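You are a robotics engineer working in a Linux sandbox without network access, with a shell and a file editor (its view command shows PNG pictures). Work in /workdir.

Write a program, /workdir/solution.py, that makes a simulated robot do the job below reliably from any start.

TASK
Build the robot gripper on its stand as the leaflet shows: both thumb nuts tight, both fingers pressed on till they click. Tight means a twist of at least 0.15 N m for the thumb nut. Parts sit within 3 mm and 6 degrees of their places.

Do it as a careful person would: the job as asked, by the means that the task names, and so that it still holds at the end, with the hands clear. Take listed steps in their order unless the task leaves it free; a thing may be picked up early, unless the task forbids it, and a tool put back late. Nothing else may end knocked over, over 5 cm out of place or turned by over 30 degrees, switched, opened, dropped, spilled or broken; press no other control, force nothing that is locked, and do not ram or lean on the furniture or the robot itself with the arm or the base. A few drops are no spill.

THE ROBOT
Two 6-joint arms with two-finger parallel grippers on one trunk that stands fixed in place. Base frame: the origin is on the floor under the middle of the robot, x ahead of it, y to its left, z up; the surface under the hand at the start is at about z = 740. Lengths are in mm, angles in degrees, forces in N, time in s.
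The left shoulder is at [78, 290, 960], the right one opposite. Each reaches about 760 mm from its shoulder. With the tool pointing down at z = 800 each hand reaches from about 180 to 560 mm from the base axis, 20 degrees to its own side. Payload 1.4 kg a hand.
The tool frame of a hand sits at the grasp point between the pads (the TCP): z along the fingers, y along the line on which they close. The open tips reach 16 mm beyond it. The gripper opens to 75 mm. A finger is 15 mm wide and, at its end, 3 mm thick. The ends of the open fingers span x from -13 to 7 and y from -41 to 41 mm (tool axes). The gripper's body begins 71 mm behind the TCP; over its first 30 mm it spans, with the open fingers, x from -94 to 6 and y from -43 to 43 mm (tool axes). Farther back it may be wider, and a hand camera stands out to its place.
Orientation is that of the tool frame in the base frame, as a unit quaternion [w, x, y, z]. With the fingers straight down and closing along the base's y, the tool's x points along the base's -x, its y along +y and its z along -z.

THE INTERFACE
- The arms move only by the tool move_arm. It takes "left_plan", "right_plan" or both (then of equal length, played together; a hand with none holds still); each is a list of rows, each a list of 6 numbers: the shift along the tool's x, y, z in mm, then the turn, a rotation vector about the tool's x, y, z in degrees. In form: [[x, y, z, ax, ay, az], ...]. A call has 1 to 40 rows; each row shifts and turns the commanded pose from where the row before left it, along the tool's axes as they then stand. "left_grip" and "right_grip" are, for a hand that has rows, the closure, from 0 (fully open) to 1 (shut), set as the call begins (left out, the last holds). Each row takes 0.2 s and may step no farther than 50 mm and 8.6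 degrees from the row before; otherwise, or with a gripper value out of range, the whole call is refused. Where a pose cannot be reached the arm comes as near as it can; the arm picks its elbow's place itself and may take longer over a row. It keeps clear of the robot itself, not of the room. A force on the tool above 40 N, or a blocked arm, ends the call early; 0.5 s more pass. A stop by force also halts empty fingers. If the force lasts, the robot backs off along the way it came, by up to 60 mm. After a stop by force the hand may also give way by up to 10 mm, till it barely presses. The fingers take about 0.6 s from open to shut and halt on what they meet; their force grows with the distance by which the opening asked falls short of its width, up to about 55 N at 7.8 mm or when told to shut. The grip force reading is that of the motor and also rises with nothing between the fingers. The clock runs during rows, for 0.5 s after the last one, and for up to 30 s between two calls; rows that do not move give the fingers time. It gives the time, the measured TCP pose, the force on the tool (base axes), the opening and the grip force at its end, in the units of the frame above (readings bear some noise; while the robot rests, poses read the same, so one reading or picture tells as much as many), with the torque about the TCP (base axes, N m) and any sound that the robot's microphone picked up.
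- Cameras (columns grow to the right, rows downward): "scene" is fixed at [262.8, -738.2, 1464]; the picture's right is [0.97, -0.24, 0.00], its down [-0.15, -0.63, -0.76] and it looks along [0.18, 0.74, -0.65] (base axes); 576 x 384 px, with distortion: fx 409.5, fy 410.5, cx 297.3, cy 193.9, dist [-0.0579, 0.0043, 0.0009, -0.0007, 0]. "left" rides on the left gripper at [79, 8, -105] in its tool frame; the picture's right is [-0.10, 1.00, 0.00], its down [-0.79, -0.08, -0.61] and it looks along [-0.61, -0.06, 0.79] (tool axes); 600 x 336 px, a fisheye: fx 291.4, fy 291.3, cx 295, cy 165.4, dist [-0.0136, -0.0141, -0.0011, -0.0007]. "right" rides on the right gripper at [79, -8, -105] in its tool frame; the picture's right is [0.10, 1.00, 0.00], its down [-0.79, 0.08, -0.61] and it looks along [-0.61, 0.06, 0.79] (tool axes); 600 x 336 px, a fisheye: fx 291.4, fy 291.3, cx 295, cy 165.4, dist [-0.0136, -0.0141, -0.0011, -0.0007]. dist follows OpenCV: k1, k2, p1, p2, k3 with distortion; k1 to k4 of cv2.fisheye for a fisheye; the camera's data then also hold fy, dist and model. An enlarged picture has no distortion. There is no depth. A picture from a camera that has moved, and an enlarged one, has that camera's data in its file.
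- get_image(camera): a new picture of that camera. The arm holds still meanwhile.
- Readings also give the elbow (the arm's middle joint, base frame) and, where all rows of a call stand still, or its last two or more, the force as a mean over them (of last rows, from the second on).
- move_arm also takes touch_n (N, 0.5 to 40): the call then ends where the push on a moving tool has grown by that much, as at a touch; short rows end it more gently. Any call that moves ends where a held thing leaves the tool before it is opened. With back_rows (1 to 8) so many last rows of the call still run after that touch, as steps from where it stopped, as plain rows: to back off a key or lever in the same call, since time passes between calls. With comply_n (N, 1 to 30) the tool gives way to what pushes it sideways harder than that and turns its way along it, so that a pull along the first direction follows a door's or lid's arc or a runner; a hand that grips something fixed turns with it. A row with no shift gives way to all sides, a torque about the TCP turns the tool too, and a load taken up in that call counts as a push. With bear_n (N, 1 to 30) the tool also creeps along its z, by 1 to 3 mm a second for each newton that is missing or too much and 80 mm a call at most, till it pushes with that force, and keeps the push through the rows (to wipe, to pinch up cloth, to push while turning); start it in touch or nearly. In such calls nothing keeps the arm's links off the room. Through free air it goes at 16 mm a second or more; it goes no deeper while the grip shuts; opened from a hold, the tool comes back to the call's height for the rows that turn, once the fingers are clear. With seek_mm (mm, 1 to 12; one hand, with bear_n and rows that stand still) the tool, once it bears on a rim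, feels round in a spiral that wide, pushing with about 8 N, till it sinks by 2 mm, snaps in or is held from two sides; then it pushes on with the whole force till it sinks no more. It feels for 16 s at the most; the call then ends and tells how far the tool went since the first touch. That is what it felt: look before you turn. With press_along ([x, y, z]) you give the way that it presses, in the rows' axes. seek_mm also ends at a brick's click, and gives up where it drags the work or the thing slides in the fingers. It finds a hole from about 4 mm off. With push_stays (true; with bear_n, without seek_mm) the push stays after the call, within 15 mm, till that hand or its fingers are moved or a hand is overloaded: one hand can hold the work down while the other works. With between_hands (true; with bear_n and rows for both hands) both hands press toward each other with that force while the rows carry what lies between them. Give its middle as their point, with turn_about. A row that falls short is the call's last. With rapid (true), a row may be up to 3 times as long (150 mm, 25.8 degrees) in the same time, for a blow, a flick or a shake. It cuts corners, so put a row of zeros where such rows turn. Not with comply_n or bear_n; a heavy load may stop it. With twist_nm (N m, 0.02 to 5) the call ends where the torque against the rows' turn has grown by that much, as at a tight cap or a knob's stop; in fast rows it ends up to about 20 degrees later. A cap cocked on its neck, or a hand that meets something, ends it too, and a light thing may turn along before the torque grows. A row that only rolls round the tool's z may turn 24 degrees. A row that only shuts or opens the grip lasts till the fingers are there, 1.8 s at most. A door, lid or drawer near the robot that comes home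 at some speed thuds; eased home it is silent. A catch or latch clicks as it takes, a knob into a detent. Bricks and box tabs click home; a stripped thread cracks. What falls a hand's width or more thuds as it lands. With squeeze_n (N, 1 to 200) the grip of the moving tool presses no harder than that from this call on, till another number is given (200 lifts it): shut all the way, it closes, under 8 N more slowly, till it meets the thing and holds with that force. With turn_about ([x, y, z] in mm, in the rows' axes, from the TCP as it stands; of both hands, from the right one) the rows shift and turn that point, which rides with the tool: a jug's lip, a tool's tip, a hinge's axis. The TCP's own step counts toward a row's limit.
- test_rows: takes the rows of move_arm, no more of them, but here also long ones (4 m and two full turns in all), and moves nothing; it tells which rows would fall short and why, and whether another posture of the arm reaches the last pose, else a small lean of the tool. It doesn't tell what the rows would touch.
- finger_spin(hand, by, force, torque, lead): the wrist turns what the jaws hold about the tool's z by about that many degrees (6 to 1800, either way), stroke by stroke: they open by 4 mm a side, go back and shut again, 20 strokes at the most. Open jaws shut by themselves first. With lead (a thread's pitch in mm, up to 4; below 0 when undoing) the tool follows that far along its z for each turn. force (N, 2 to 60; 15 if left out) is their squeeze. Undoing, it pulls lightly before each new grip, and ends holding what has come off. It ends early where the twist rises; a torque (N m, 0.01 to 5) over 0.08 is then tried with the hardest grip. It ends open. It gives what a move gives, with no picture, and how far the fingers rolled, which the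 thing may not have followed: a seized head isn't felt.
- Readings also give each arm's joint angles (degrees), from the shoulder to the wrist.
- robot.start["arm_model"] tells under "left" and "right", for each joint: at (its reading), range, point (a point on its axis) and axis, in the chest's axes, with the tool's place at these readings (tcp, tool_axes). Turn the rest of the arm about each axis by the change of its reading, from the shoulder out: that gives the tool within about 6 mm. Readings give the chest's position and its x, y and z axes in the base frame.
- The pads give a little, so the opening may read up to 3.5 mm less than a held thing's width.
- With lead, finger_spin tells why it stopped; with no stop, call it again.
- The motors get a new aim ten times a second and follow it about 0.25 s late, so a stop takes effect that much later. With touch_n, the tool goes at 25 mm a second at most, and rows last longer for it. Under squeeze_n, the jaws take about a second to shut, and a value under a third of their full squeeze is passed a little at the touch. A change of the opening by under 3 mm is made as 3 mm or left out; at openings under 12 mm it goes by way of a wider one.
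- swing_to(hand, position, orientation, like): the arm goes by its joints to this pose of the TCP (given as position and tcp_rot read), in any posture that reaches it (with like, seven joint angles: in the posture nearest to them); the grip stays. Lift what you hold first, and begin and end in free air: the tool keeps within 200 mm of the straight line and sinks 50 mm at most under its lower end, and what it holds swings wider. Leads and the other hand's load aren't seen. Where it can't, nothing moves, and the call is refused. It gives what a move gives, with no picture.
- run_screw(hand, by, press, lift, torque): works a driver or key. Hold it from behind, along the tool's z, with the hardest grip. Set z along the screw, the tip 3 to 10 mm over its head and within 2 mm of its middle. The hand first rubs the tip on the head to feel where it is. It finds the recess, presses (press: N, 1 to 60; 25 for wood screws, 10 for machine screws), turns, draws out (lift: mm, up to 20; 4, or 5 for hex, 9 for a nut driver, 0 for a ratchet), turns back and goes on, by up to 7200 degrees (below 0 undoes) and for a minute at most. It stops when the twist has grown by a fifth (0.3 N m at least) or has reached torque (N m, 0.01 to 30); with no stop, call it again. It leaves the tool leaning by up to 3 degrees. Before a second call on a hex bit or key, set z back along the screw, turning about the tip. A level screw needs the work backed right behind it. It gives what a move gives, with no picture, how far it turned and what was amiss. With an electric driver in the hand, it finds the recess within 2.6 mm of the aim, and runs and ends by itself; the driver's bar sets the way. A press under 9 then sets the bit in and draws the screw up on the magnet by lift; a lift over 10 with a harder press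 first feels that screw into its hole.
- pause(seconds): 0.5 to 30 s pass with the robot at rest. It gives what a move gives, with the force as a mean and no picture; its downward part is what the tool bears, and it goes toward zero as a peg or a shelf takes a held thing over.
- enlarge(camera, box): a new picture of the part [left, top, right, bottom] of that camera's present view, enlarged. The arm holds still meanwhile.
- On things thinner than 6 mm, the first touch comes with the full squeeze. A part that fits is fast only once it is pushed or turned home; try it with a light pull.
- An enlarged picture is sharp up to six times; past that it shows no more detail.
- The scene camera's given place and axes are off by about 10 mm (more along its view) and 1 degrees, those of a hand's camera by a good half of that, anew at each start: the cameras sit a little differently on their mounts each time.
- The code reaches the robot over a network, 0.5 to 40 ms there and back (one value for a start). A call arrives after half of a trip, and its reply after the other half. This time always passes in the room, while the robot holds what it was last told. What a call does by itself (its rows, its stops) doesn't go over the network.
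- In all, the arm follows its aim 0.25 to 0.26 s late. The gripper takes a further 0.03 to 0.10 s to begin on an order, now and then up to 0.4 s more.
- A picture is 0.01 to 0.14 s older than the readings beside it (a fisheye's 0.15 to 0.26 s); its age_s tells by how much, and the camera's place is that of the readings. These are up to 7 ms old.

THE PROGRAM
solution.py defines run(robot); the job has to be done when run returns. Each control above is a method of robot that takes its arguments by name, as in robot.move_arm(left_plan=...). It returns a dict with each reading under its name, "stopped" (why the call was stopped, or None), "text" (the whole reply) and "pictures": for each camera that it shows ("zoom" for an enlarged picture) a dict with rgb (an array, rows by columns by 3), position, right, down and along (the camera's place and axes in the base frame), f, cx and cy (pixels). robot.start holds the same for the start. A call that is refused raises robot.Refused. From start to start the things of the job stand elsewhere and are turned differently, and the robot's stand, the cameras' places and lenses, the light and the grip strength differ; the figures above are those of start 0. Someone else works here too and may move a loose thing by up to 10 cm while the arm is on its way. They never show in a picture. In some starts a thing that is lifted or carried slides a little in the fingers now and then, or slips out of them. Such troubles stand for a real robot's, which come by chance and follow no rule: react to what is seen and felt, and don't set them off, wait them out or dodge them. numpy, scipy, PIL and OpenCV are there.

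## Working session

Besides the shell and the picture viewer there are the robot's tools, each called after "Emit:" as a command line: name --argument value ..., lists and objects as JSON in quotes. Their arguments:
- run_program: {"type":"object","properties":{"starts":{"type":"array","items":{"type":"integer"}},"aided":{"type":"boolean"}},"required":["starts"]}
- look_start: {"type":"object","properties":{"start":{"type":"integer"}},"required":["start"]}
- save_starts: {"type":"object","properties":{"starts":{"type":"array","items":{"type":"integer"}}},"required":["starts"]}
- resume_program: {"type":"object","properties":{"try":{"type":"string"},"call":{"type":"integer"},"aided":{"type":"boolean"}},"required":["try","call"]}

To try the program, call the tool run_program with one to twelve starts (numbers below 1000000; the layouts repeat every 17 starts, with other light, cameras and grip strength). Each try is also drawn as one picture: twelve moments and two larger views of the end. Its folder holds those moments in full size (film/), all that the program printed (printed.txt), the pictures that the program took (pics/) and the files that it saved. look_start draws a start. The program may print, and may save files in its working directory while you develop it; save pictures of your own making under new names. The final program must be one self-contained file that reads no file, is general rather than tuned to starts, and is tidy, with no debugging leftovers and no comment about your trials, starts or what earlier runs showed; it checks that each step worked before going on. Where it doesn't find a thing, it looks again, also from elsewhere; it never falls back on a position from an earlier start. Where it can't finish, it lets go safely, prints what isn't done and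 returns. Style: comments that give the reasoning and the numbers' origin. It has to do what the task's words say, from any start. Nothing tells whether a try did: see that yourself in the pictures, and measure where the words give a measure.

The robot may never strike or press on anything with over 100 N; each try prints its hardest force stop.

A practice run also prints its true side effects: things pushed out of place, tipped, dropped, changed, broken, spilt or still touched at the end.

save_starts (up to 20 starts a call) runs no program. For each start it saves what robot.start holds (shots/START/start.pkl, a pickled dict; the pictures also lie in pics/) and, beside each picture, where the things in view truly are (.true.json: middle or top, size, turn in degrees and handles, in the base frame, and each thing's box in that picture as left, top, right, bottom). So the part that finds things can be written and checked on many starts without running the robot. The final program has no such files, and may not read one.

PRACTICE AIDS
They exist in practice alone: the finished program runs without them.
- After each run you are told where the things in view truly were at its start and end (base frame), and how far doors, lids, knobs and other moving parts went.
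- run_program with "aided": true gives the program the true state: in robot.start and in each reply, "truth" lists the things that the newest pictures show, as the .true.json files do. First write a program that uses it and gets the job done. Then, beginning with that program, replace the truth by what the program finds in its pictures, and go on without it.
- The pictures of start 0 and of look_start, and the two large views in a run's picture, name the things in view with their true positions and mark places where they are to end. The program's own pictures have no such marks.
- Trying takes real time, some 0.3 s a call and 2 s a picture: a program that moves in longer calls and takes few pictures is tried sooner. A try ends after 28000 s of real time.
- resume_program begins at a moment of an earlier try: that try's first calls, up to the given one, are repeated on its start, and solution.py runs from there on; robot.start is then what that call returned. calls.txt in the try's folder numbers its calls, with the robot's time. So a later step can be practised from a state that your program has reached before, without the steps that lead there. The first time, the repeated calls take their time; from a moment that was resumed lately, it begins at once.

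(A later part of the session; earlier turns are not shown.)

```bash
cd /workdir && cat src/g_look.py src/h_find.py
```

```text
from f_space import *
from scipy.optimize import least_squares


# ----------------------------------------------------------------------------------------------
# Looking: where to put a camera, finding the stand, and learning the arms' errors from it.
# ----------------------------------------------------------------------------------------------

def lock_on(picture, model, guesses, reach, hiders, spread):
    """A model's pose in the camera from rough guesses: slide each over the picture, fit the best ones."""
    slid = sorted(((*best_shift(picture, [(model, T)], reach, hiders), T) for T in guesses), key=lambda s: -s[1])
    found = []
    for change, _, T in slid[:3]:
        result = fit([(picture, model, hiders)], lambda v: [change @ T @ delta(v)], spread)
        found.append((change @ T @ delta(result.values), result))
    return max(found, key=lambda f: f[1].share)


def on_plane(picture, pixels, height):
    """Where the lines of sight through pixels meet a level plane (base frame)."""
    rays = picture.rays(pixels) @ picture.pose[:3, :3].T
    return picture.pose[:3, 3] + rays * ((height - picture.pose[2, 3]) / np.minimum(rays[..., 2:], -1e-3))


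class Sight(Room):
    def __init__(self, robot):
        super().__init__(robot)
        self.stand = None
        self.sightings = []  # (arm, joints, slack, stand's pose in the camera, weight matrix)
        self.jaw_sightings = []  # (arm, tool's pose in the camera, weight matrix)

    def viewpoints(self, arm, target, distance, elevation, aside=(-8, 8), above=(6, 16), count=3000):
        """Reachable joint angles that point the camera at a target, with each one's camera place.

        The target is put above the picture's middle by some degrees, where the jaws don't hide it."""
        draw = lambda span: self.random.uniform(*span, count)
        to = target - arm.chain.foot
        # At no pitch and roll the camera looks level, and upside down as it does on a hand that hangs.
        level = np.array([[0.0, 0, 1], [1, 0, 0], [0, 1, 0]])
        gaze = spin(2, np.degrees(np.arctan2(to[1], to[0])) + draw((-100, 100))) @ spin(1, draw(elevation))
        axes = gaze @ spin(0, draw((-35, 35))) @ level @ spin(0, -draw(above)) @ spin(1, draw(aside))
        places = target - gaze[:, :, 0] * draw(distance)[:, None]
        q = arm.chain.joints(poses(axes, places) @ inv(arm.mount()))
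        good = arm.margin(q) > 5
        return q[good], places[good]

    def go_first(self, arm, candidates, costs, accept=None, tries=250):
        """Go to the cheapest joint angles that are free, acceptable and have a way to them."""
        ways = 0
        for k in np.argsort(costs)[:tries]:
            q = candidates[k]
            if self.gap(arm, q, alone=True) < 25 or (self.other(arm).held and self.arms_gap(arm, q) < 40):
                continue
            if accept is None or accept(q):
                try:
                    self.travel(arm, q, rest=2)
                    return True
                except Halt:
                    ways += 1
                    if ways == 4 or arm.lost_aim:
                        break
        return False

    def effort(self, arm, q):
        """Roughly the seconds of travel to joint angles, and more if the other arm has to move away."""
        crowded = norm(arm.chain.tool(q)[..., :3, 3] - self.other(arm).tool()[:3, 3]) < 260
        return np.abs((q - arm.joints()) * [10, 10, 8, 5, 5, 5]).max(-1) / 200 + 2.0 * crowded

    def look_at(self, arm, target, radius, distance, elevation):
        """A picture of a place from the nearest free viewpoint, or None."""
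        q, _ = self.viewpoints(arm, target, distance, elevation)
        return arm.picture(target, radius) if self.go_first(arm, q, self.effort(arm, q)) else None

    # The stand -------------------------------------------------------------------------------

    def find_stand(self):
        """The stand is the one big blue thing. Until it is found, the hands stay 230 mm over the table,
        clear of its 115 mm studs, and short of the leaflet."""
        for x, y, pitch in ((290, 130, 0), (330, 250, 12), (260, 60, 15), (380, 330, 0)):
            for arm in self.arms:
                side = -arm.chain.sign
                tool = pose(rot_z(-25 * side) @ rot_y(180 - pitch), (x, y * side, self.table + 250))
                self.travel(arm, arm.chain.joints(tool), OPEN, rest=2)
                picture = arm.picture(apply(arm.camera(), [0, 0, 100.0]), 1e3)
                if self.spot_stand(picture):
                    return
        raise Halt("the stand is nowhere to be seen")

    def spot_stand(self, picture):
        blue = picture.tints["navy"].astype(np.uint8)
        _, _, boxes, middles = cv2.connectedComponentsWithStats(cv2.dilate(blue, np.ones((9, 9), np.uint8)))
        for k in 1 + np.argsort(-boxes[1:, 4])[:2]:
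            place = on_plane(picture, middles[k], self.table)
            guesses = [inv(picture.pose) @ pose(rot_z(a), place) for a in range(0, 360, 6)]
            T, result = lock_on(picture, STAND, guesses, 0.15 * picture.f, [picture.hand], [30] * 3 + [5] * 3)
            if result.share > 0.45 and result.counts[0] > 80:
                seen = picture.pose @ T
                self.stand = Thing(None, pose(rot_z(heading(seen)), (*seen[:2, 3], self.table)), STAND)
                self.things.append(self.stand)
                self.note_stand(picture, T, result)
                return True
        return False

    def note_stand(self, picture, T, result):
        # The arm's pose repeats to about 0.6 mm and 0.1 degrees, however sharp the picture is.
        doubt = result.covariance + np.diag(np.repeat([0.6, 0.1], 3) ** 2)
        self.sightings.append((picture.arm, picture.read, picture.slack, T, np.linalg.inv(np.linalg.cholesky(doubt))))
        self.adjust()

    def see_jaws(self, arm):
        """The jaws in the hand's own camera tie that camera to the tool."""
        picture = arm.picture(arm.tool()[:3, 3], 70)
        model, T = picture.hand
        slid = best_shift(picture, [picture.hand], 0.12 * picture.f)[0] @ T
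        T = pose(T[:3, :3], slid[:3, 3])
        result = fit([(picture, model, ())], lambda v: [T @ delta(v)], [4] * 3 + [0.8] * 3, reaches=(14, 10, 6, 3))
        if result.share > 0.35:
            doubt = result.covariance + np.diag(np.repeat([0.3, 0.4], 3) ** 2)
            self.jaw_sightings.append((arm, T @ delta(result.values), np.linalg.inv(np.linalg.cholesky(doubt))))

    def adjust(self):
        """Find the errors of both arms, and the stand's place, that explain all sightings best."""
        guess = self.stand.pose
        count = len(USUAL_ERRORS)

        def unpack(v):
            errors = {arm: USUAL_ERRORS + ERROR_SPREAD * v[k * count:][:count] for k, arm in enumerate(self.arms)}
            x, y, z, a = v[-4:]
            return errors, pose(rot_z(heading(guess) + 5 * a), (guess[0, 3] + 50 * x, guess[1, 3] + 50 * y, 740 + 0.7 * z))

        def misses(v):
            errors, stand = unpack(v)
            out = [v]
            for arm in self.arms:
                mount = arm.mount(errors[arm])
                own = [s for s in self.sightings if s[0] is arm]
                if own:
                    q, slack = np.array([s[1] for s in own]), np.array([s[2] for s in own])
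                    cameras = arm.true_chain(errors[arm]).tool(q + arm.bias(q, slack, errors[arm])) @ mount
                    out += [s[4] @ delta_of(inv(camera @ s[3]) @ stand) for s, camera in zip(own, cameras)]
                out += [weight @ delta_of(inv(mount @ T)) for a, T, weight in self.jaw_sightings if a is arm]
            return np.concatenate(out)

        start = np.r_[np.concatenate([(arm.errors - USUAL_ERRORS) / ERROR_SPREAD for arm in self.arms]), np.zeros(4)]
        errors, self.stand.pose = unpack(least_squares(misses, start, loss="soft_l1", f_scale=2.5, max_nfev=15).x)
        self.table = self.stand.pose[2, 3]
        for arm in self.arms:
            arm.errors = errors[arm]
            arm.forget_fix()

    def calibrate(self, views=5):
        """The readings put a hand several degrees from where it is, so each arm looks at the stand from
        postures as unlike as possible. The first views are from far off, while the errors are unknown."""
        for arm in self.arms:
            self.see_jaws(arm)
        for arm in self.arms:
            visited = []
            for attempt in range(2 * views):
                known = sum(s[0] is arm for s in self.sightings)
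                if known >= views:
                    break
                target = apply(self.stand.pose, [0, -10, 45.0])
                q, _ = self.viewpoints(arm, target, (330, 420) if known < 2 else (230, 400),
                                       (40, 75) if known < 2 else (22, 85), aside=(-20, 20), above=(4, 18))
                tips = arm.chain.tool(q)[:, :3, 3]
                high = (tips[:, 2] > self.table + (190 if known < 2 else 125)) & (tips[:, 0] < target[0] + 30)
                q = q[high]
                novelty = np.min([norm((q - v) * [2, 1, 1, 1, 1, 0.6]) for v in visited or [arm.joints()]], 0)
                if not self.go_first(arm, q, -novelty if visited else novelty):
                    continue
                visited.append(arm.joints())
                picture = arm.picture(target, 130 if known < 2 else 100)
                T = inv(picture.pose) @ self.stand.pose
                guesses = [T @ pose(rot_z(a)) for a in ((0, -3, 3, -6, 6) if known < 3 else (0,))]
                T, result = lock_on(picture, STAND, guesses, (0.2 if known < 3 else 0.06) * picture.f,
                                    [picture.hand], [15] * 3 + [3] * 3)
                if result.share > 0.45 and result.counts[0] > 100:
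                    self.note_stand(picture, T, result)
            if sum(s[0] is arm for s in self.sightings) < 3:
                raise Halt("the %s camera can't make out the stand" % arm.side)
            self.see_jaws(arm)
            self.adjust()
from g_look import *


# ----------------------------------------------------------------------------------------------
# Finding the parts: blobs that nothing known accounts for are tried against the kit's shapes.
# ----------------------------------------------------------------------------------------------

EASEL_MODEL = Model([EASEL])
# Right shapes score about 0.45 to 0.9 and wrong ones up to 0.55: a middling score needs a second view.
LIKELY, SURE = 0.36, 0.62


def disc(radius):
    return cv2.getStructuringElement(cv2.MORPH_ELLIPSE, (2 * int(radius) + 1,) * 2)


def silhouette(picture, solids, grow=0):
    """The pixels that (model, pose in the camera) pairs cover, grown by so many pixels."""
    mask = np.zeros(picture.rgb.shape[:2], np.uint8)
    for model, T in solids:
        for piece in model.pieces:
            seen = apply(T, piece.corners)
            if seen[:, 2].max() > 20:
                seen[:, 2] = np.maximum(seen[:, 2], 20)
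                cv2.fillConvexPoly(mask, cv2.convexHull(picture.pixels(seen).round().astype(np.int32)), 1)
    return cv2.dilate(mask, disc(grow)) > 0


def settle(picture, model, W, hiders, spread, reaches=(9, 5, 3)):
    """Fit a model that stands near W (base frame); spread is about its middle, in base axes."""
    middle, back = apply(W, model.middle), inv(picture.pose)
    moved = lambda v: about(middle, v) @ W
    result = fit([(picture, model, hiders)], lambda v: [back @ moved(v)], spread, reaches=reaches)
    return moved(result.values), result


def likeness(picture, model, T, hiders):
    """The share of a model's visible pixels that have the tint they should, and the share that is visible."""
    corners = picture.pixels(apply(T, model.corners))
    pixels = np.stack(np.meshgrid(*np.linspace(corners.min(0), corners.max(0), 26).T), -1).reshape(-1, 2)
    back = inv(T)
    depth, piece = model.hit(back[:3, 3], picture.rays(pixels) @ back[:3, :3].T)
    pixels, depth, piece = pixels[piece >= 0], depth[piece >= 0], piece[piece >= 0]
    seen = picture.holds(pixels)
    for other, where in hiders:
        back = inv(where)
        seen &= other.hit(back[:3, 3], picture.rays(pixels) @ back[:3, :3].T)[0] > depth
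    if not seen.any():
        return 0.0, 0.0
    right = [picture.tints[model.pieces[k].tint][v, u] for (u, v), k in zip(pixels[seen].astype(int), piece[seen])]
    return float(np.mean(right)), float(seen.mean())


class Finder(Sight):
    def __init__(self, robot):
        super().__init__(robot)
        self.easel = None

    def missing(self):
        return [kind for kind in KINDS if sum(t.kind is kind for t in self.things) < kind.count]

    def loose(self, kind):
        return [t for t in self.standing() if t.kind is kind and not t.built]

    def hiders(self, picture, skip=()):
        """All that is known to stand in a picture, the hands' loads included."""
        back = inv(picture.pose)
        solids = [picture.hand] + [(t.model, back @ t.pose) for t in self.standing(skip)]
        solids += [(a.held[0].model, back @ a.tool() @ a.held[1]) for a in self.arms if a.held and a.held[0] not in skip]
        solids += [(hand_model(round(a.width, 1)), back @ a.tool()) for a in self.arms if a is not picture.arm]
        cone = np.arctan(norm(picture.size / 2 + np.abs(picture.centre - picture.size / 2)) / picture.f)
        middles = [(apply(T, model.middle), model.radius) for model, T in solids]
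        return [solid for solid, (m, r) in zip(solids, middles)
                if norm(m) < r or np.arccos(m[2] / norm(m)) - np.arcsin(r / norm(m)) < cone]

    # The leaflet -----------------------------------------------------------------------------

    def set_easel(self, T, spare=0.0):
        """Keep clear of the easel, of spare mm to both its sides, and of the room's wall behind it."""
        wide = EASEL.corners + np.sign(EASEL.corners) * [spare, 0, 0]
        self.walls[1:] = [Hull(apply(T, wide)), Hull(apply(T, block(900, (200, 300), (0, 600)).corners))]

    def find_easel(self, pictures):
        """The card has a white margin; beside it and before it lies the darker table."""
        across, up = np.linspace(-205, 205, 30), np.linspace(8, 110, 8)
        inside = np.vstack([np.c_[across, np.full(30, 2.0), np.full(30, 6.5)]]
                           + [np.c_[np.full(8, x), up / 2, 3 + up * 0.866] for x in (-206, 206)])
        outside = np.vstack([inside[:30] * [1, 0, 0] - [0, 5, 0], inside[30:] * [216 / 206, 1, 1]])
        grid = np.stack(np.meshgrid(np.arange(-120, 121, 5), np.arange(110, 260, 4), np.arange(-9, 9.1, 1.2)), -1).reshape(-1, 3)
        places = self.stand.pose @ poses(spin(2, grid[:, 2]), grid * [1, 1, 0])
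        score = np.zeros(len(grid))
        for picture in pictures:
            T = inv(picture.pose) @ places
            white = np.where(silhouette(picture, self.hiders(picture), 4), 0, picture.tints["white"] - 0.5)
            for points, sign in ((inside, 1), (outside, -1)):
                seen = np.swapaxes(T[:, :3, :3] @ points.T + T[:, :3, 3:], 1, 2)
                score += sign * sample(white.astype(np.float32), picture.pixels(seen)).sum(1)
        if score.max() < 12:
            return False
        self.easel = places[score.argmax()]
        self.set_easel(self.easel, 5)
        return True

    # Loose things ----------------------------------------------------------------------------

    def table_in(self, picture):
        """The pixels that show the table top: the hull of its grey, less the easel."""
        cells = np.stack(np.meshgrid(*(np.arange(0, n, 4) for n in picture.size)), -1)
        u, v, _ = np.moveaxis(apply(inv(self.stand.pose), on_plane(picture, cells, self.table)), -1, 0)
        grey = picture.tints["table"][::4, ::4] & (np.abs(u) < 700) & (v > -330) & (v < 420)
        grey = cv2.erode(grey.astype(np.uint8), disc(2))
        mask = np.zeros(picture.rgb.shape[:2], np.uint8)
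        if grey.any():
            hand = silhouette(picture, [picture.hand])[::4, ::4] & (cv2.dilate(grey, disc(40)) > 0)
            cv2.fillConvexPoly(mask, cv2.convexHull(cells[(grey > 0) | hand].astype(np.int32)), 1)
        if self.easel is not None:
            mask[silhouette(picture, [(EASEL_MODEL, inv(picture.pose) @ self.easel)], 8)] = 0
        return cv2.erode(mask, disc(4)) > 0

    def blobs(self, picture, key, area):
        """Patches of a key tint, or of edges, that no known thing covers: (mask, middle) each, big ones first."""
        scale = picture.f / norm(on_plane(picture, picture.centre, self.table) - picture.pose[:3, 3])  # pixels a mm
        if key == "grey":
            dx, dy = picture.slopes
            mask = cv2.blur((dx * dx + dy * dy).sum(-1), (3, 3)) > 4.5 ** 2
        else:
            mask = cv2.morphologyEx(picture.tints[key].astype(np.uint8), cv2.MORPH_OPEN, disc(2)) > 0
        mask &= area & ~silhouette(picture, self.hiders(picture), 3.5 * scale)
        mask = cv2.morphologyEx(mask.astype(np.uint8), cv2.MORPH_CLOSE, disc(4 * scale))
        count, labels, boxes, _ = cv2.connectedComponentsWithStats(mask)
        return [(labels == k, boxes[k, :2] + boxes[k, 2:4] / 2, boxes[k, 2:4]) for k in 1 + np.argsort(-boxes[1:, 4])
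                if boxes[k, 4] > 90 * scale ** 2 and boxes[k, 2:4].min() > 7 * scale]

    def lay(self, picture, model, W, pixel):
        """A pose over the table's origin, moved along the table until the model's middle lies at a pixel."""
        middle = apply(W, model.middle)
        return shift(*(on_plane(picture, pixel, self.table + middle[2]) - middle)) @ W

    def match(self, picture, blob, kind, rests, hiders):
        """The best (score, likelihood, pose) of a kind for a blob, over its rests and headings."""
        mask, middle, size = blob
        model, back = kind.model, inv(picture.pose)
        radius = picture.f * model.radius / norm(on_plane(picture, middle, self.table) - picture.pose[:3, 3])
        if size.max() < (1.0 if kind.key == "grey" else 0.6) * radius:
            return 0.0, 0.0, None
        reach = min(0.35 * radius + 0.5 * abs(norm(size) - 2 * radius) + 6, 90)
        coarse = 3 if radius < 70 else 5
        slid = []
        for rest in rests:
            period = 360.0 if abs(rest[2, 2]) < 0.99 else kind.pattern if kind.period or kind.pattern < 360 else 1.0
            for angle in np.linspace(0, period, int(np.radians(period) * radius / (2.6 * coarse)) + 1, endpoint=False):
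                W = pose(rot_z(angle)) @ rest
                T = back @ self.lay(picture, model, W, middle)
                change, score = best_shift(picture, [(model, T)], reach, coarse=coarse)
                slid.append((score, rest, self.lay(picture, model, W, picture.pixels(apply(change @ T, model.middle)))))
        best = 0.0, 0.0, None
        for _, rest, W in sorted(slid, key=lambda s: -s[0])[:4]:
            W, result = settle(picture, model, W, hiders, [4, 4, 1.2, 0.6, 0.6, 6])
            tinted, visible = likeness(picture, model, back @ W, hiders)
            covered = (mask & silhouette(picture, [(model, back @ W)], 3 + 0.04 * radius)).sum() / mask.sum()
            likely = result.share * tinted * min(1.0, visible / 0.75) * min(1.0, covered / 0.8)
            if likely * (1 + covered) > best[0]:
                level = pose(rot_z(heading(W @ inv(rest)))) @ rest
                best = likely * (1 + covered), likely, self.lay(picture, model, level, picture.pixels(apply(back @ W, model.middle)))
        return best

    def recheck(self, picture, thing):
        """How well a picture bears out a thing within 6 mm of its known place, and its pose by that
        picture; None if the picture doesn't show that place well."""
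        hiders, T = self.hiders(picture, [thing]), inv(picture.pose) @ thing.pose
        if not picture.holds(picture.pixels(apply(T, thing.model.corners)), 10).all():
            return None
        if likeness(picture, thing.model, T, hiders)[1] < 0.8:
            return None
        middle = apply(T, thing.model.middle)
        change, _ = best_shift(picture, [(thing.model, T)], 6 * picture.f / middle[2], hiders)
        slid = on_plane(picture, picture.pixels(apply(change, middle)), thing.middle()[2]) - thing.middle()
        W, result = settle(picture, thing.model, shift(*slid) @ thing.pose, hiders, [3, 3, 0.8, 0.4, 0.4, 4])
        return result.share * likeness(picture, thing.model, inv(picture.pose) @ W, hiders)[0], W

    def review(self, picture, wanted, skip=()):
        """Bring the known things up to date with a picture. What was in doubt, or is not where it
        was, has to be found anew. Gives the places of the blobs that are left unexplained."""
        doubted = []
        for thing in self.standing(skip):
            if not thing.built and thing.model is not REST and thing is not self.stand:
                seen = self.recheck(picture, thing)
                if seen and (thing.likely < SURE and thing.model not in HOLDER_SET or seen[0] < 0.22):
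                    doubted.append(thing)
                    doubted += [t for t in self.things if t.model is REST and norm(t.middle() - thing.middle()) < 25]
                elif seen and seen[0] > LIKELY and thing.likely < SURE:
                    thing.likely = 1 - (1 - thing.likely) * (1 - seen[0])
        self.things = [t for t in self.things if t not in doubted]
        LOG('review', doubted)  # dev
        area, left = self.table_in(picture), []
        rim = ~cv2.erode((area & ~silhouette(picture, [picture.hand])).astype(np.uint8), disc(8), borderValue=0).astype(bool)
        for key in ("orange", "brass", "blue", "wood", "black", "green", "grey"):
            for blob in self.blobs(picture, key, area)[:8]:
                hiders = self.hiders(picture)
                if silhouette(picture, hiders)[blob[0]].mean() > 0.5:
                    continue
                found = [self.match(picture, blob, kind, rests, hiders) + (kind,) for kind, rests in wanted if kind.key == key]
                _, likely, W, kind = max(found, key=lambda f: f[0], default=(0, 0, None, None))
                LOG('  blob', key, on_plane(picture, blob[1], 750)[:2].round(), [(f[3].name, round(f[1], 2)) for f in found if f[1] > 0.2])  # dev
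                if likely > LIKELY and abs(W[1, 3]) < 660 and min(w.depth(W[None, :3, 3])[0] for w in self.walls) > 0:
                    # A blob that runs out of view may be a corner of something bigger.
                    self.enter(kind, W, likely * (0.85 if rim[blob[0]].any() else 1), doubted)
                elif not rim[blob[0]].any():
                    left.append(on_plane(picture, blob[1], self.table + 10))
        return left

    def enter(self, kind, W, likely, doubted):
        """Note a find, unless it overlaps something more likely. One too many of a kind puts the others in doubt."""
        for member, model, offset in kind.members:
            new = Thing(member, W @ offset, model, likely)
            for old in doubted:
                if old.model is model and norm(old.middle() - new.middle()) < 12:
                    new.likely = 1 - (1 - likely) * (1 - old.likely)
            clashes = [t for t in self.standing() if norm(t.middle() - new.middle()) < t.model.radius + model.radius
                       and (t.model is model or not any({t.model, model} <= s for s in (HOLDER_SET, REST_SET)))
                       and least_depth(bulk_of(t.model).depth, model, inv(t.pose) @ new.pose) < -2]
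            if all(t.likely < new.likely for t in clashes):
                self.things = [t for t in self.things if t not in clashes]
                alike = [t for t in self.standing() if t.model is model and not t.built]
                if sum(t.model is model for t in self.things) >= (member.count if member else 1):
                    for thing in alike if new.likely >= SURE else ():
                        thing.likely = min(thing.likely, 0.5)
                    new.likely = min(new.likely, 0.6)
                self.things.append(new)

    def scan(self, place, wanted, radius=150, turn_taken=0):
        """Look at a place on the table with the arm that has the easier way there, or on odd turns
        with the other one; gives what review() does."""
        arms = sorted((a for a in self.arms if not a.held), key=lambda a: norm(place - a.chain.foot))
        if turn_taken % 2 and norm(place - arms[-1].chain.foot) < 650:
            arms.reverse()
        distance = (330, 420) if radius > 100 else (220, 340)
        for arm in arms:
            picture = self.look_at(arm, place, radius, distance, (35, 60) if turn_taken else (45, 80))
            if picture:
                return self.review(picture, wanted)
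        return []

    def survey(self, places, wanted, needed=KINDS):
        """Look over places until nothing that is needed is missing, and again at all that is in doubt."""
        places, odd, looks = list(places), [], []
        looked = lambda place: sum(norm(place - p) < 35 for p in looks)
        for _ in range(90):
            lacking = any(kind in needed for kind in self.missing())
            doubts = [t.middle() for t in self.standing() if t.likely < SURE and t.kind and looked(t.middle()) < 3]
            odd = [p for p in odd if looked(p) < 2 and all(norm(t.middle() - p) > 0.8 * t.model.radius for t in self.things)]
            if lacking and places:
                odd += self.scan(places.pop(0), wanted)
            elif doubts or (lacking and odd):
                place = min(doubts or odd, key=lambda p: min(norm(p - a.tool()[:3, 3]) for a in self.arms))
                odd += self.scan(place, wanted, 100, looked(place))
                looks.append(place)
            else:
                break
        for kind in KINDS:
            alike = sorted((t for t in self.things if t.kind is kind), key=lambda t: -t.likely - t.built)
            self.things = [t for t in self.things if t not in alike[kind.count:]]
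        return not any(kind in needed for kind in self.missing())

    def tiles(self, offset=0.0):
        """Places about 190 mm apart that cover the table but for the leaflet, in the order of a sweep by each arm."""
        sweep = [(280, 100), (280, 310), (280, 520), (460, 520), (640, 500), (640, 300), (460, 310), (460, 100), (640, 95)]
        places = [np.array([x + offset, side * (y - offset), self.table]) for side in (1, -1) for x, y in sweep]
        return [p for p in places if self.walls[1].depth(p + [0, 0, 5]) > -20]

    def find_all(self):
        """Find the stand, the arms' errors, the leaflet's easel and the whole kit."""
        self.find_stand()
        self.set_easel(self.stand.pose @ shift(15, 135, 0), 90)  # wherever it may stand
        self.calibrate()
        for attempt in range(3):
            corners = [apply(self.stand.pose, [u, 190, 20]) for u in (-210, 210)]
            pictures = [self.look_at(arm, p, 170, (340, 450), (30, 55)) for arm, p in zip(self.arms, corners)]
            if self.find_easel([p for p in pictures if p]):
                break
        return self.survey(self.tiles(), LAID_OUT) or self.survey(self.tiles(70), ANY_WAY)
```

```bash
cd /workdir && cat src/i_grasp.py src/devlog.py dev/viz.py dev/mont.py dev/ck.py dev/plantest.py dev/pt.sh dev/sv.py
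```

```text
from h_find import *


# ----------------------------------------------------------------------------------------------
# Choosing grips: which arm takes a part how, and whether it has to set it down on the way.
# ----------------------------------------------------------------------------------------------

STANDOFF = 55.0  # the hand stops this far short of a part, to look at it
REGRASP = 7.0  # what setting a part down and taking it anew costs, on the scale of the grips' costs


class Stuck(Halt):
    """There is no way on from here that the planner knows."""


class Holds:
    """Ways to hold a part: for each the tool's pose in the part's frame, the width and a cost."""

    def __init__(self, found, taken=False):
        self.found = found
        self.tools, self.widths, self.costs = (np.array(v, float) for v in zip(*found))
        self.corners = np.array([apply(T, hand_corners(w + 10)) for T, w in zip(self.tools, self.widths)])
        self.taken = np.arange(len(found)) >= len(found) - taken  # the last one may be the grip that a hand has now


def own_depth(model, T, width):
    """How far a hand at T, in a part's frame, keeps off that part; its body has to keep 4 mm more."""
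    inside = apply(inv(T), model.skin())
    return min(hand_depth(inside, width).min(), BODY_BULK.depth(inside).min() - 4)


@lru_cache(maxsize=None)
def holds_of(kind):
    found = []
    for axis, width, point, cost in kind.grips:
        for y in (axis, -axis):
            for angle in range(0, 360, 10):
                z = turn(angle * y) @ np.roll(axis, 1)
                R = np.c_[np.cross(y, z), y, z]
                T = pose(R, point - R @ PINCH)
                found.append((T, width, cost))
                # Where the part lies too low for that, the jaws take less of it and keep 2.5 mm off the table.
                for rest in kind.rests:
                    rise = 2.5 - apply(rest @ T, hand_corners(width))[:, 2].min()
                    if 0.7 < rise < 7.5 and abs(rest[2, :3] @ y) < 0.1 and rest[2, :3] @ z < -0.5:
                        found.append((shift(*rise * rest[2, :3]) @ T, width, cost + 0.2 * rise))
    return Holds([hold for hold in found if own_depth(kind.model, *hold[:2]) > -0.6])


class Site:
    """A pose at which an arm is to take or leave a part, with a cost for each hold. The costs come
    from the reach alone at first; check() adds what the surroundings allow."""

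    def __init__(self, room, arm, thing, holds, W, extra=0.0, step=None):
        self.room, self.arm, self.thing, self.holds, self.step = room, arm, thing, holds, step
        self.parts, self.checked = W @ thing.kind.turns, {}
        self.tools = self.parts[:, None] @ holds.tools
        floor = np.array([(holds.corners @ P[2, :3]).min(1) + P[2, 3] for P in self.parts]) - room.table
        usable = (self.tools[..., 2, 2] < -0.15) & (floor > np.where(holds.taken, -10, 1.8))
        tools = self.tools[usable]
        raised, backed = shift(0, 0, step.clear + 8 if step else 30) @ tools, tools @ shift(0, 0, -STANDOFF)
        margin = np.min([arm.margin(arm.chain.joints(T)) for T in ([tools, raised] if step else [tools, raised, backed])], 0)
        margin += 2.5 * np.broadcast_to(holds.taken, usable.shape)[usable]
        leaning = np.degrees(np.arccos(np.clip(-tools[:, 2, 2], -1, 1)))
        # The camera sees best from 20 to 60 degrees above a part; from straight above the jaws hide its foot.
        view = np.degrees(np.arcsin(unit(tools[:, :3, :3] @ (arm.mount()[:3, 3] - PINCH))[:, 2]))
        cost = (leaning / 45) ** 2 + (np.maximum(16 - margin, 0) / 7) ** 2 + np.maximum(4 - floor[usable], 0) / 2
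        cost += np.maximum(np.abs(view - 40) - 22, 0) / (10 if step else 25)
        self.table = np.full(usable.shape, np.inf)
        self.table[usable] = np.where(margin > 4, cost + extra, np.inf)
        self.costs = self.table.min(0)

    def check(self, h):
        """Settle the cost of a hold, and the best of the part's equal turns for it."""
        room, width, best = self.room, self.holds.widths[h], (np.inf, None, None)
        least = 0.3 if self.holds.taken[h] else 2.0
        for s in np.argsort(self.table[:, h]):
            if self.table[s, h] >= best[0]:
                break
            T = self.tools[s, h]
            if self.step:
                way = [shift(0, 0, up) @ T for up in np.arange(self.step.drop(self.holds.tools[h], width), self.step.clear + 8, 15)]
            else:
                way = [T, T @ shift(0, 0, -0.4 * STANDOFF), T @ shift(0, 0, -STANDOFF), shift(0, 0, 15) @ T]
            for spare, dearer in ((12, 0), (7, 0.7)) if self.step else ((22, 0), (11, 1.0)):
                opening, gap = min(width + spare, OPEN), FAR if way else 0.0
                for W in way:
                    gap = min(gap, room.hand_gap(W, opening, [self.thing], floor=False))
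                    if gap < least:
                        break
                cost = self.table[s, h] + dearer + (max(7 - gap, 0) / 3) ** 2
                if gap >= least and cost < best[0] and room.link_gap(self.arm, self.arm.chain.joints(T)) > 8:
                    best = cost, s, opening
        self.costs[h], self.checked[h] = best[0], best[1:]

    def choice(self, h):
        """The part's pose, the tool's pose and the opening for a checked hold."""
        s, opening = self.checked[h]
        return self.parts[s], self.tools[s, h], opening


class Planner(Finder):
    def __init__(self, robot):
        super().__init__(robot)
        self.placed = {}  # the part that each finished step has put in

    def free_spots(self, thing):
        """The roomiest place in each of five strips of the table, from right to left."""
        spots = []
        for middle in (-280, -130, 0, 130, 280):
            grid = np.array([(x, middle + y, self.table + 8) for x in range(240, 481, 20) for y in range(-60, 61, 20)])
            room = np.min([bulk_of(t.model).depth(apply(inv(t.pose), grid)) - (50 if t is self.stand else 0)
                           for t in self.standing([thing])] + [wall.depth(grid) - 40 for wall in self.walls], 0)
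            score = np.minimum(room, thing.model.radius + 60) - 0.1 * norm(grid[:, :2] - [340, middle])
            if room[score.argmax()] > 0.3 * thing.model.radius + 15:
                spots.append(grid[score.argmax()] - [0, 0, 8])
        return spots

    def stopovers(self, thing):
        """Poses in which a part could be set down, with what each costs beyond a plain regrasp."""
        kind, found = thing.kind, []
        for spot in self.free_spots(thing):
            for k, rest in enumerate(kind.rests):
                upright = abs(rest[2, 2]) > 0.99
                for angle in range(0, (kind.period or 1) if upright else 360, 30):
                    W = pose(rot_z(angle)) @ rest
                    W = shift(*spot) @ shift(*-apply(W, kind.model.middle)[:2]) @ W
                    if self.part_gap(kind.model, W, [thing], floor=False) > 15:
                        found.append((W, (0.0 if k == 0 or kind is FINGER and k == 1 else 1.0) + 2.0 * (kind is BOARD)))
        return found

    def plan(self, thing, step=None, shunned=()):
        """The next leg of the cheapest way to bring a part to its seat, or with no step to a free spot:
        (hold, site), where it is to be taken or, if it is in hand, left. shunned lists the holds that
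        have failed, as (arm, tool's pose in the part)."""
        holds, holder = holds_of(thing.kind), self.holder(thing)
        if holder:
            holds = Holds(holds.found + [(inv(holder.held[1]), holder.span, 0.0)], taken=True)
        own = np.array([np.where(holds.taken, np.inf, holds.costs)] * 2)
        for arm, T in shunned:
            own[self.arms.index(arm)] += 2.0 * (norm((holds.tools[:, :3, :3] - T[:3, :3]).reshape(-1, 9)) < 0.4)
        starts = None if holder else [Site(self, arm, thing, holds, thing.pose) for arm in self.arms]
        cost, sites = np.inf, [[], []]
        if step:
            sites = [[Site(self, arm, thing, holds, step.seat(self), step=step)] for arm in self.arms]
            cost, path = self.cheapest(holder, starts, sites, np.zeros(1), own)
        if cost > REGRASP + 4:
            stops = self.stopovers(thing)
            sites = [known + [Site(self, arm, thing, holds, *s) for s in stops] for arm, known in zip(self.arms, sites)]
            final = np.r_[0, np.full(len(stops), np.inf)] if step else np.zeros(len(stops))
            cost, path = self.cheapest(holder, starts, sites, final, own)
        if cost == np.inf:
            raise Stuck("no grip brings the %s to its place" % thing.kind.name)
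        LOG('plan', thing, cost, [(s.arm.side[0], 'seat' if s.step else s.choice(h)[0][:2, 3].round(), int(holds.widths[h]), round(180 - lean(s.choice(h)[1])), s.costs[h]) for h, s in path])  # dev
        return path[0]

    def cheapest(self, holder, starts, sites, final, own):
        """Shortest path over sites and holds. sites lists the same poses for each arm, and final is 0
        for those where the path may end. The sites on the best path are checked until it stands."""
        between = np.array([[site.costs for site in row] for row in sites]).reshape(2, len(final), own.shape[1])
        for _ in range(3000 if len(final) else 0):
            # With n regrasps left: the cost to come for a part left at each site, and for one in hand.
            onward, ahead = [final], [(between + final[:, None]).min(1)]
            for _ in range(3 if final.max() > 0 else 0):
                onward.append(np.minimum(final, (between + (own + ahead[-1])[:, None]).min((0, 2)) + REGRASP))
                ahead.append((between + onward[-1][:, None]).min(1))
            if holder:
                total = np.full(own.shape, np.inf)
                total[self.arms.index(holder), -1] = ahead[-1][self.arms.index(holder), -1]
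            else:
                total = np.array([site.costs for site in starts]) + own + ahead[-1]
            if total.min() == np.inf:
                break
            a, h = np.unravel_index(total.argmin(), total.shape)
            path = [] if holder else [(a, None, h)]
            for n in reversed(range(len(onward))):
                m = (between[a, :, h] + onward[n]).argmin()
                path.append((a, m, h))
                if final[m] == 0:
                    break
                a, h = np.unravel_index((between[:, m] + own + ahead[n - 1]).argmin(), own.shape)
                path.append((a, m, h))
            legs = [(h, starts[a] if m is None else sites[a][m]) for a, m, h in path]
            if all(h in site.checked for h, site in legs):
                return total.min(), legs
            for (a, m, h), (_, site) in zip(path, legs):
                if h not in site.checked:
                    site.check(h)
                    if m is not None:
                        between[a, m, h] = site.costs[h]
        return np.inf, None

    def ease(self, thing):
        """What the best grip on a part costs where it lies."""
        best = np.inf
        for arm in self.arms:
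            site = Site(self, arm, thing, holds_of(thing.kind), thing.pose)
            for h in np.argsort(site.costs + site.holds.costs):
                if site.costs[h] + site.holds.costs[h] >= best:
                    break
                site.check(h)
                best = min(best, site.costs[h] + site.holds.costs[h])
        return best

    def walled_in(self):
        """Loose parts by the stand that the growing gripper would shut off before their turn."""
        found, things, placed = [], self.things, self.placed
        self.things, self.placed = [t for t in things if t.built or not t.kind], dict(placed)
        for step in (s for s in STEPS if s not in placed):
            near = [t for t in things if t.kind is step.kind and not t.built and norm(t.middle() - self.stand.middle()) < 170]
            found += [t for t in near if t not in found and self.ease(t) > 6]
            self.placed[step] = Thing(step.kind, step.seat(self))
            self.things.append(self.placed[step])
        self.things, self.placed = things, placed
        return found


# ----------------------------------------------------------------------------------------------
# The leaflet's steps.
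# ----------------------------------------------------------------------------------------------

class Step:
    """Put a part at a place in the stand's frame, or in the frame of the part from an earlier step.

    rim: the height over the seat at which the part meets its guide; play: how far off it may be there.
    clear: the height from which it is lowered straight. flush: it is as wide as what it sits on."""

    def __init__(self, kind, place, rim, play, clear=0.0, flush=False, on=None):
        self.kind, self.place, self.rim, self.play, self.flush, self.on = kind, place, rim, play, flush, on
        self.clear = max(clear, rim + 10)

    def seat(self, room):
        return (room.placed[self.on].pose if self.on else room.stand.pose) @ self.place

    def drop(self, hold, width):
        """Jaws that reach below a flush part let go of it this high, and it slides home on the studs."""
        return max(0.0, 2.0 - apply(hold, hand_corners(width))[:, 2].min()) if self.flush else 0.0


HALF = pose(rot_z(180))
MOTOR_STEP = Step(MOTOR, shift(0, 0, 37.6), 10, 0.5, clear=25)
DECK_STEP = Step(DECK, shift(0, 0, 79.9), 35.4, 1.2, flush=True)
RACK_STEPS = [Step(RACK, T @ shift(-16, -17.5, 85.9), 10.6, 0.6, clear=32) for T in (np.eye(4), HALF)]
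FINGER_STEPS = [Step(FINGER, shift(-5.5, 9.55, 22), 12, 1.0, on=step) for step in RACK_STEPS]
MAST_STEP = Step(MAST, shift(0, -58, 30.2), 14, 0.7)
STEPS = [MOTOR_STEP,
         Step(CAPACITOR, shift(32, 0, 37.6), 7.8, 0.5, clear=45),
         Step(BOARD, shift(-32, 0, 37.6), 10.7, 0.5, clear=45),
         Step(SHELL, shift(0, 0, 33.9), 3.7, 1.3, clear=92),
         DECK_STEP,
         Step(PINION, shift(0, 0, 48.3), 9.7, 1.0, on=MOTOR_STEP),
         *RACK_STEPS,
         Step(COVER, shift(0, 0, 96.5), 23.4, 1.0, flush=True),
         *[Step(NUT, shift(x, 0, 102.3), 13, 1.0) for x in STUDS],
         *FINGER_STEPS,
         *[Step(PAD, shift(0, 8.6, 46), 20, 0.6, on=step) for step in FINGER_STEPS],
         MAST_STEP,
         Step(CAMERA, shift(0, 0, 46), 14, 0.6, on=MAST_STEP)]
import numpy as np, pickle, os
np.set_printoptions(precision=2,suppress=True,linewidth=200)
class S: f=None; t=0; n=0; k=0
def fmt(x):
    if isinstance(x,(float,np.floating)): return '%.2f'%x
    if isinstance(x,(list,tuple)): return '['+' '.join(fmt(v) for v in x)+']'
    return str(x)
def LOG(*a):
    if S.f: print('%4d %6.1f'%(S.n,S.t),*[fmt(x) for x in a],file=S.f,flush=True)
def KEEP(name,picture,solids):
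    """store a picture with its fitted models for later viewing"""
    if not S.f: return
    import cv2, ck
    S.k+=1; os.makedirs('k',exist_ok=True)
    d=dict(jpg=cv2.imencode('.jpg',picture.rgb[...,::-1],[1,95])[1],f=picture.f,centre=picture.centre,pose=picture.pose,grey=picture.grey,width=picture.arm.width,mount=picture.arm.mount(),solids=solids)
    ck.dump(d,'k/%04d_%d_%s.pkl'%(S.n,S.k,name.replace(' ','_')))
import sys; sys.path[:0]=['/workdir/src','/workdir/dev']
from b_fit import *
from mont import mont
import pickle
np.set_printoptions(precision=2,suppress=True,linewidth=170)
def overlay(pic,items,k=1,crop=False,gamma=0.75,others=()):
    lut=(255*(np.arange(256)/255)**gamma).astype(np.uint8)
    im=lut[pic.rgb]; off=np.zeros(2)
    if crop:
        px=np.vstack([pic.pixels(apply(T,m.corners)) for m,T in items[:1]]); c=(px.min(0)+px.max(0))/2; h=(px.max(0)-px.min(0)).max()/2*1.1+8
        k=crop/(2*h); off=c-h
    size=(crop,crop) if crop else tuple(int(v*k) for v in pic.size)
    im=cv2.warpAffine(im,np.array([[k,0,-off[0]*k],[0,k,-off[1]*k]]),size,flags=cv2.INTER_CUBIC)
    for j,(m,T) in enumerate(items):
        P,N=visible_edges(pic,m,T,[it for i,it in enumerate(items) if i!=j]+list(others),spacing=7/k)
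        for p in (pic.pixels(apply(T,P))-off)*k:
            cv2.circle(im,(int(p[0]*16),int(p[1]*16)),12,[(255,0,0),(0,255,0),(0,255,255),(255,0,255)][j%4],-1,cv2.LINE_AA,4)
    return im
def dimfit(build,dims,free,pics,Ts,iters=4,reach=(6,4,3,3),sig=1.0,args=None,keep=None,group=None):
    """joint fit of model dimensions and one pose per picture"""
    dims=dict(dims); Ts=list(Ts); group=group or list(range(len(pics)))
    for it in range(iters):
        rch=reach[min(it,len(reach)-1)]; cache={}
        A=[];O=[];B=[]
        for i,(p,T) in enumerate(zip(pics,Ts)):
            key=args[i] if args else ()
            if key not in cache: cache[key]=build(dims,*key),[build({**dims,f:dims[f]+0.03},*key) for f in free]
            m,ms=cache[key]
            P,N=visible_edges(p,m,T,(),3.0)
            if keep is not None: kk=keep(P); P,N=P[kk],N[kk]
            px=p.pixels(apply(T,P)); eye=inv(T)[:3,3]
            J=np.zeros((len(P),len(free)+6*len(pics)))
            for k in range(6):
                J[:,len(free)+6*group[i]+k]=((p.pixels(apply(T@delta(1e-3*np.eye(6)[k]),P))-px)*N).sum(1)/1e-3
            from scipy.spatial import cKDTree
            for k,m2 in enumerate(ms):
                P2,A2=m2.lines(eye); d,j=cKDTree(P2).query(P); dv=P2[j]-P; dv-=A2[j]*(dv*A2[j]).sum(1)[:,None]
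                dv[norm(dv)>0.08]=0
                J[:,k]=((p.pixels(apply(T,P+dv))-px)*N).sum(1)/0.03
            o,b=edge_marks(p,px,N,rch); A.append(J);O.append(o);B.append(b)
        A=np.vstack(A);O=np.vstack(O);B=np.vstack(B); x=np.zeros(A.shape[1])
        pr=np.diag(np.r_[np.full(len(free),sig**-2),np.tile([.01]*3+[.1]*3,len(pics))])
        for w in np.repeat(np.geomspace(rch/2,0.8,4),3):
            W=B*np.exp(-.5*((O-(A@x)[:,None])/w)**2); t=W.sum(1); aim=(W*O).sum(1)/np.maximum(t,1e-9); tr=.1*t/(t+.15)/w**2
            H=A.T@(A*tr[:,None])+pr; x=np.linalg.solve(H,A.T@(tr*aim))
        for k,f in enumerate(free): dims[f]+=x[k]
        Ts=[T@delta(x[len(free)+6*group[i]:][:6]) for i,T in enumerate(Ts)]
    sd=np.sqrt(np.diag(np.linalg.inv(H)))
    print(' '.join(f'{f}={dims[f]:.2f}({sd[k]:.2f})' for k,f in enumerate(free)))
    return dims,Ts
import cv2,numpy as np
def mont(ims,cols,fn='/workdir/tmp/m.png',size=None,rot=False,labels=None,gamma=0.75):
    o=[]
    lut=(255*(np.arange(256)/255)**gamma).astype(np.uint8)
    for i,im in enumerate(ims):
        im=lut[im[...,::-1]].copy()
        if rot: im=im[::-1,::-1].copy()
        if size:
            k=size/max(im.shape[:2]); im=cv2.resize(im,None,fx=k,fy=k,interpolation=cv2.INTER_AREA if k<1 else cv2.INTER_CUBIC)
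        if labels is not None: cv2.putText(im,str(labels[i]),(4,16),0,0.5,(0,255,255),1,cv2.LINE_AA)
        o.append(im)
    H=max(i.shape[0] for i in o);W=max(i.shape[1] for i in o)
    o=[np.pad(i,((0,H-i.shape[0]),(0,W-i.shape[1]),(0,0))) for i in o]
    while len(o)%cols: o.append(o[0]*0)
    cv2.imwrite(fn,np.vstack([np.hstack(o[i:i+cols]) for i in range(0,len(o),cols)]))
"""pickling that keeps the identity of module-level kinds and models"""
import pickle, sys
def table():
    import d_shapes as D
    t={}
    for n,v in vars(D).items():
        if isinstance(v,D.Kind) and n.isupper(): t[n]=v; t.setdefault(n+'.model',v.model)
        elif isinstance(v,D.Model) and n.isupper(): t[n]=v
    G=sys.modules.get('i_grasp')
    for k,st in enumerate(G.STEPS if G else ()): t['step%d'%k]=st
    return t
def dump(obj,fn,robot=None):
    import d_shapes as D
    ids={id(v):k for k,v in reversed(list(table().items()))}
    class P(pickle.Pickler):
        def persistent_id(self,o):
            if robot is not None and o is robot: return 'robot'
            return ids.get(id(o))
    with open(fn,'wb') as f: P(f).dump(obj)
def load(fn,robot=None):
    t=table(); t['robot']=robot
    class U(pickle.Unpickler):
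        def persistent_load(self,k): return t[k]
    with open(fn,'rb') as f: return U(f).load()
from sv import *
from i_grasp import *
import ck,time,devlog,io
def load_c(d):
    n,c=ck.load(d+'/ck_found.pkl'); c.__class__=Planner; c.placed={}
    for t in c.things[1:]:
        rests=[shift(0,0,18)] if t.kind is COVER else [shift(0,0,5.7)] if t.kind in (BOARD,MAST) else t.kind.rests if t.kind else [np.eye(4)]
        r=max(rests,key=lambda r:r[2,:3]@t.pose[2,:3]); W=pose(rot_z(heading(t.pose@inv(r))))@r
        t.pose=shift(*(t.middle()-apply(W,t.model.middle))[:2],c.table)@W
    return c
if __name__=='__main__':
  for d in sys.argv[1:]:
    c=load_c(d); t0=time.time(); w=c.walled_in(); print(d,c.stand.pose[:2,3].round(),'walled',w,round(time.time()-t0,1))
    for step in [None]*len(w)+STEPS:
        t0=time.time(); t=c.loose(step.kind)[0] if step else w.pop(); devlog.S.f=io.StringIO()
        try: h,a,b=c.plan(t,step); l=devlog.S.f.getvalue()[17:-1]
        except Halt as e: print('  FAIL',t); l=''
        if l and (float(l.split('/')[1].split()[1])>11 or not step): print('  ',l,round(time.time()-t0,1))
        if step: t.pose=step.seat(c); t.built=True; c.placed[step]=t
        elif l: t.pose=b.choice(h)[0]
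cd /workdir; (python dev/plantest.py runs/014_start* runs/016_start1* > tmp/p1.txt &  python dev/plantest.py runs/015_start* runs/016_start[24]* > tmp/p2.txt; wait); cat tmp/p1.txt tmp/p2.txt | sed 's/\[ */[/g; s/  */ /g; s/\. / /g; s/\.\]/]/g' > tmp/p.txt
import sys; sys.path[:0]=['/workdir/src','/workdir/dev']
from viz import *
from g_look import *
import json,glob
def load(i):
    d=pickle.load(open(f'/workdir/runs/{"012" if i==10 else "013"}_start{i}/survey.pkl','rb')); pics=[]
    for s in d['shots']:
        p=Picture.__new__(Picture); p.rgb=s['rgb'];p.f=s['f'];p.centre=s['centre'];p.size=np.array(p.rgb.shape[1::-1]);p.pose=s['pose'];p.hand=(hand_model(round(s['width'],1)),inv(s['mount'])); pics.append(p)
    for k in (0,1):
        own=[p for p,s in zip(pics,d['shots']) if s['side']==('left','right')[k]]
        g=np.median([np.median(p.logs[::4,::4].reshape(-1,3),0) for p in own],0)
        for p in own: p.grey=g; p.arm=None
    return pics,d['stand']
def truth(i):
    out={}
    for f in glob.glob(f'/workdir/shots/{i}/pics/*.true.json'):
        for t in json.load(open(f))['things']: out[(t['name'],tuple(t['centre']))]=t
    return list(out.values())
```

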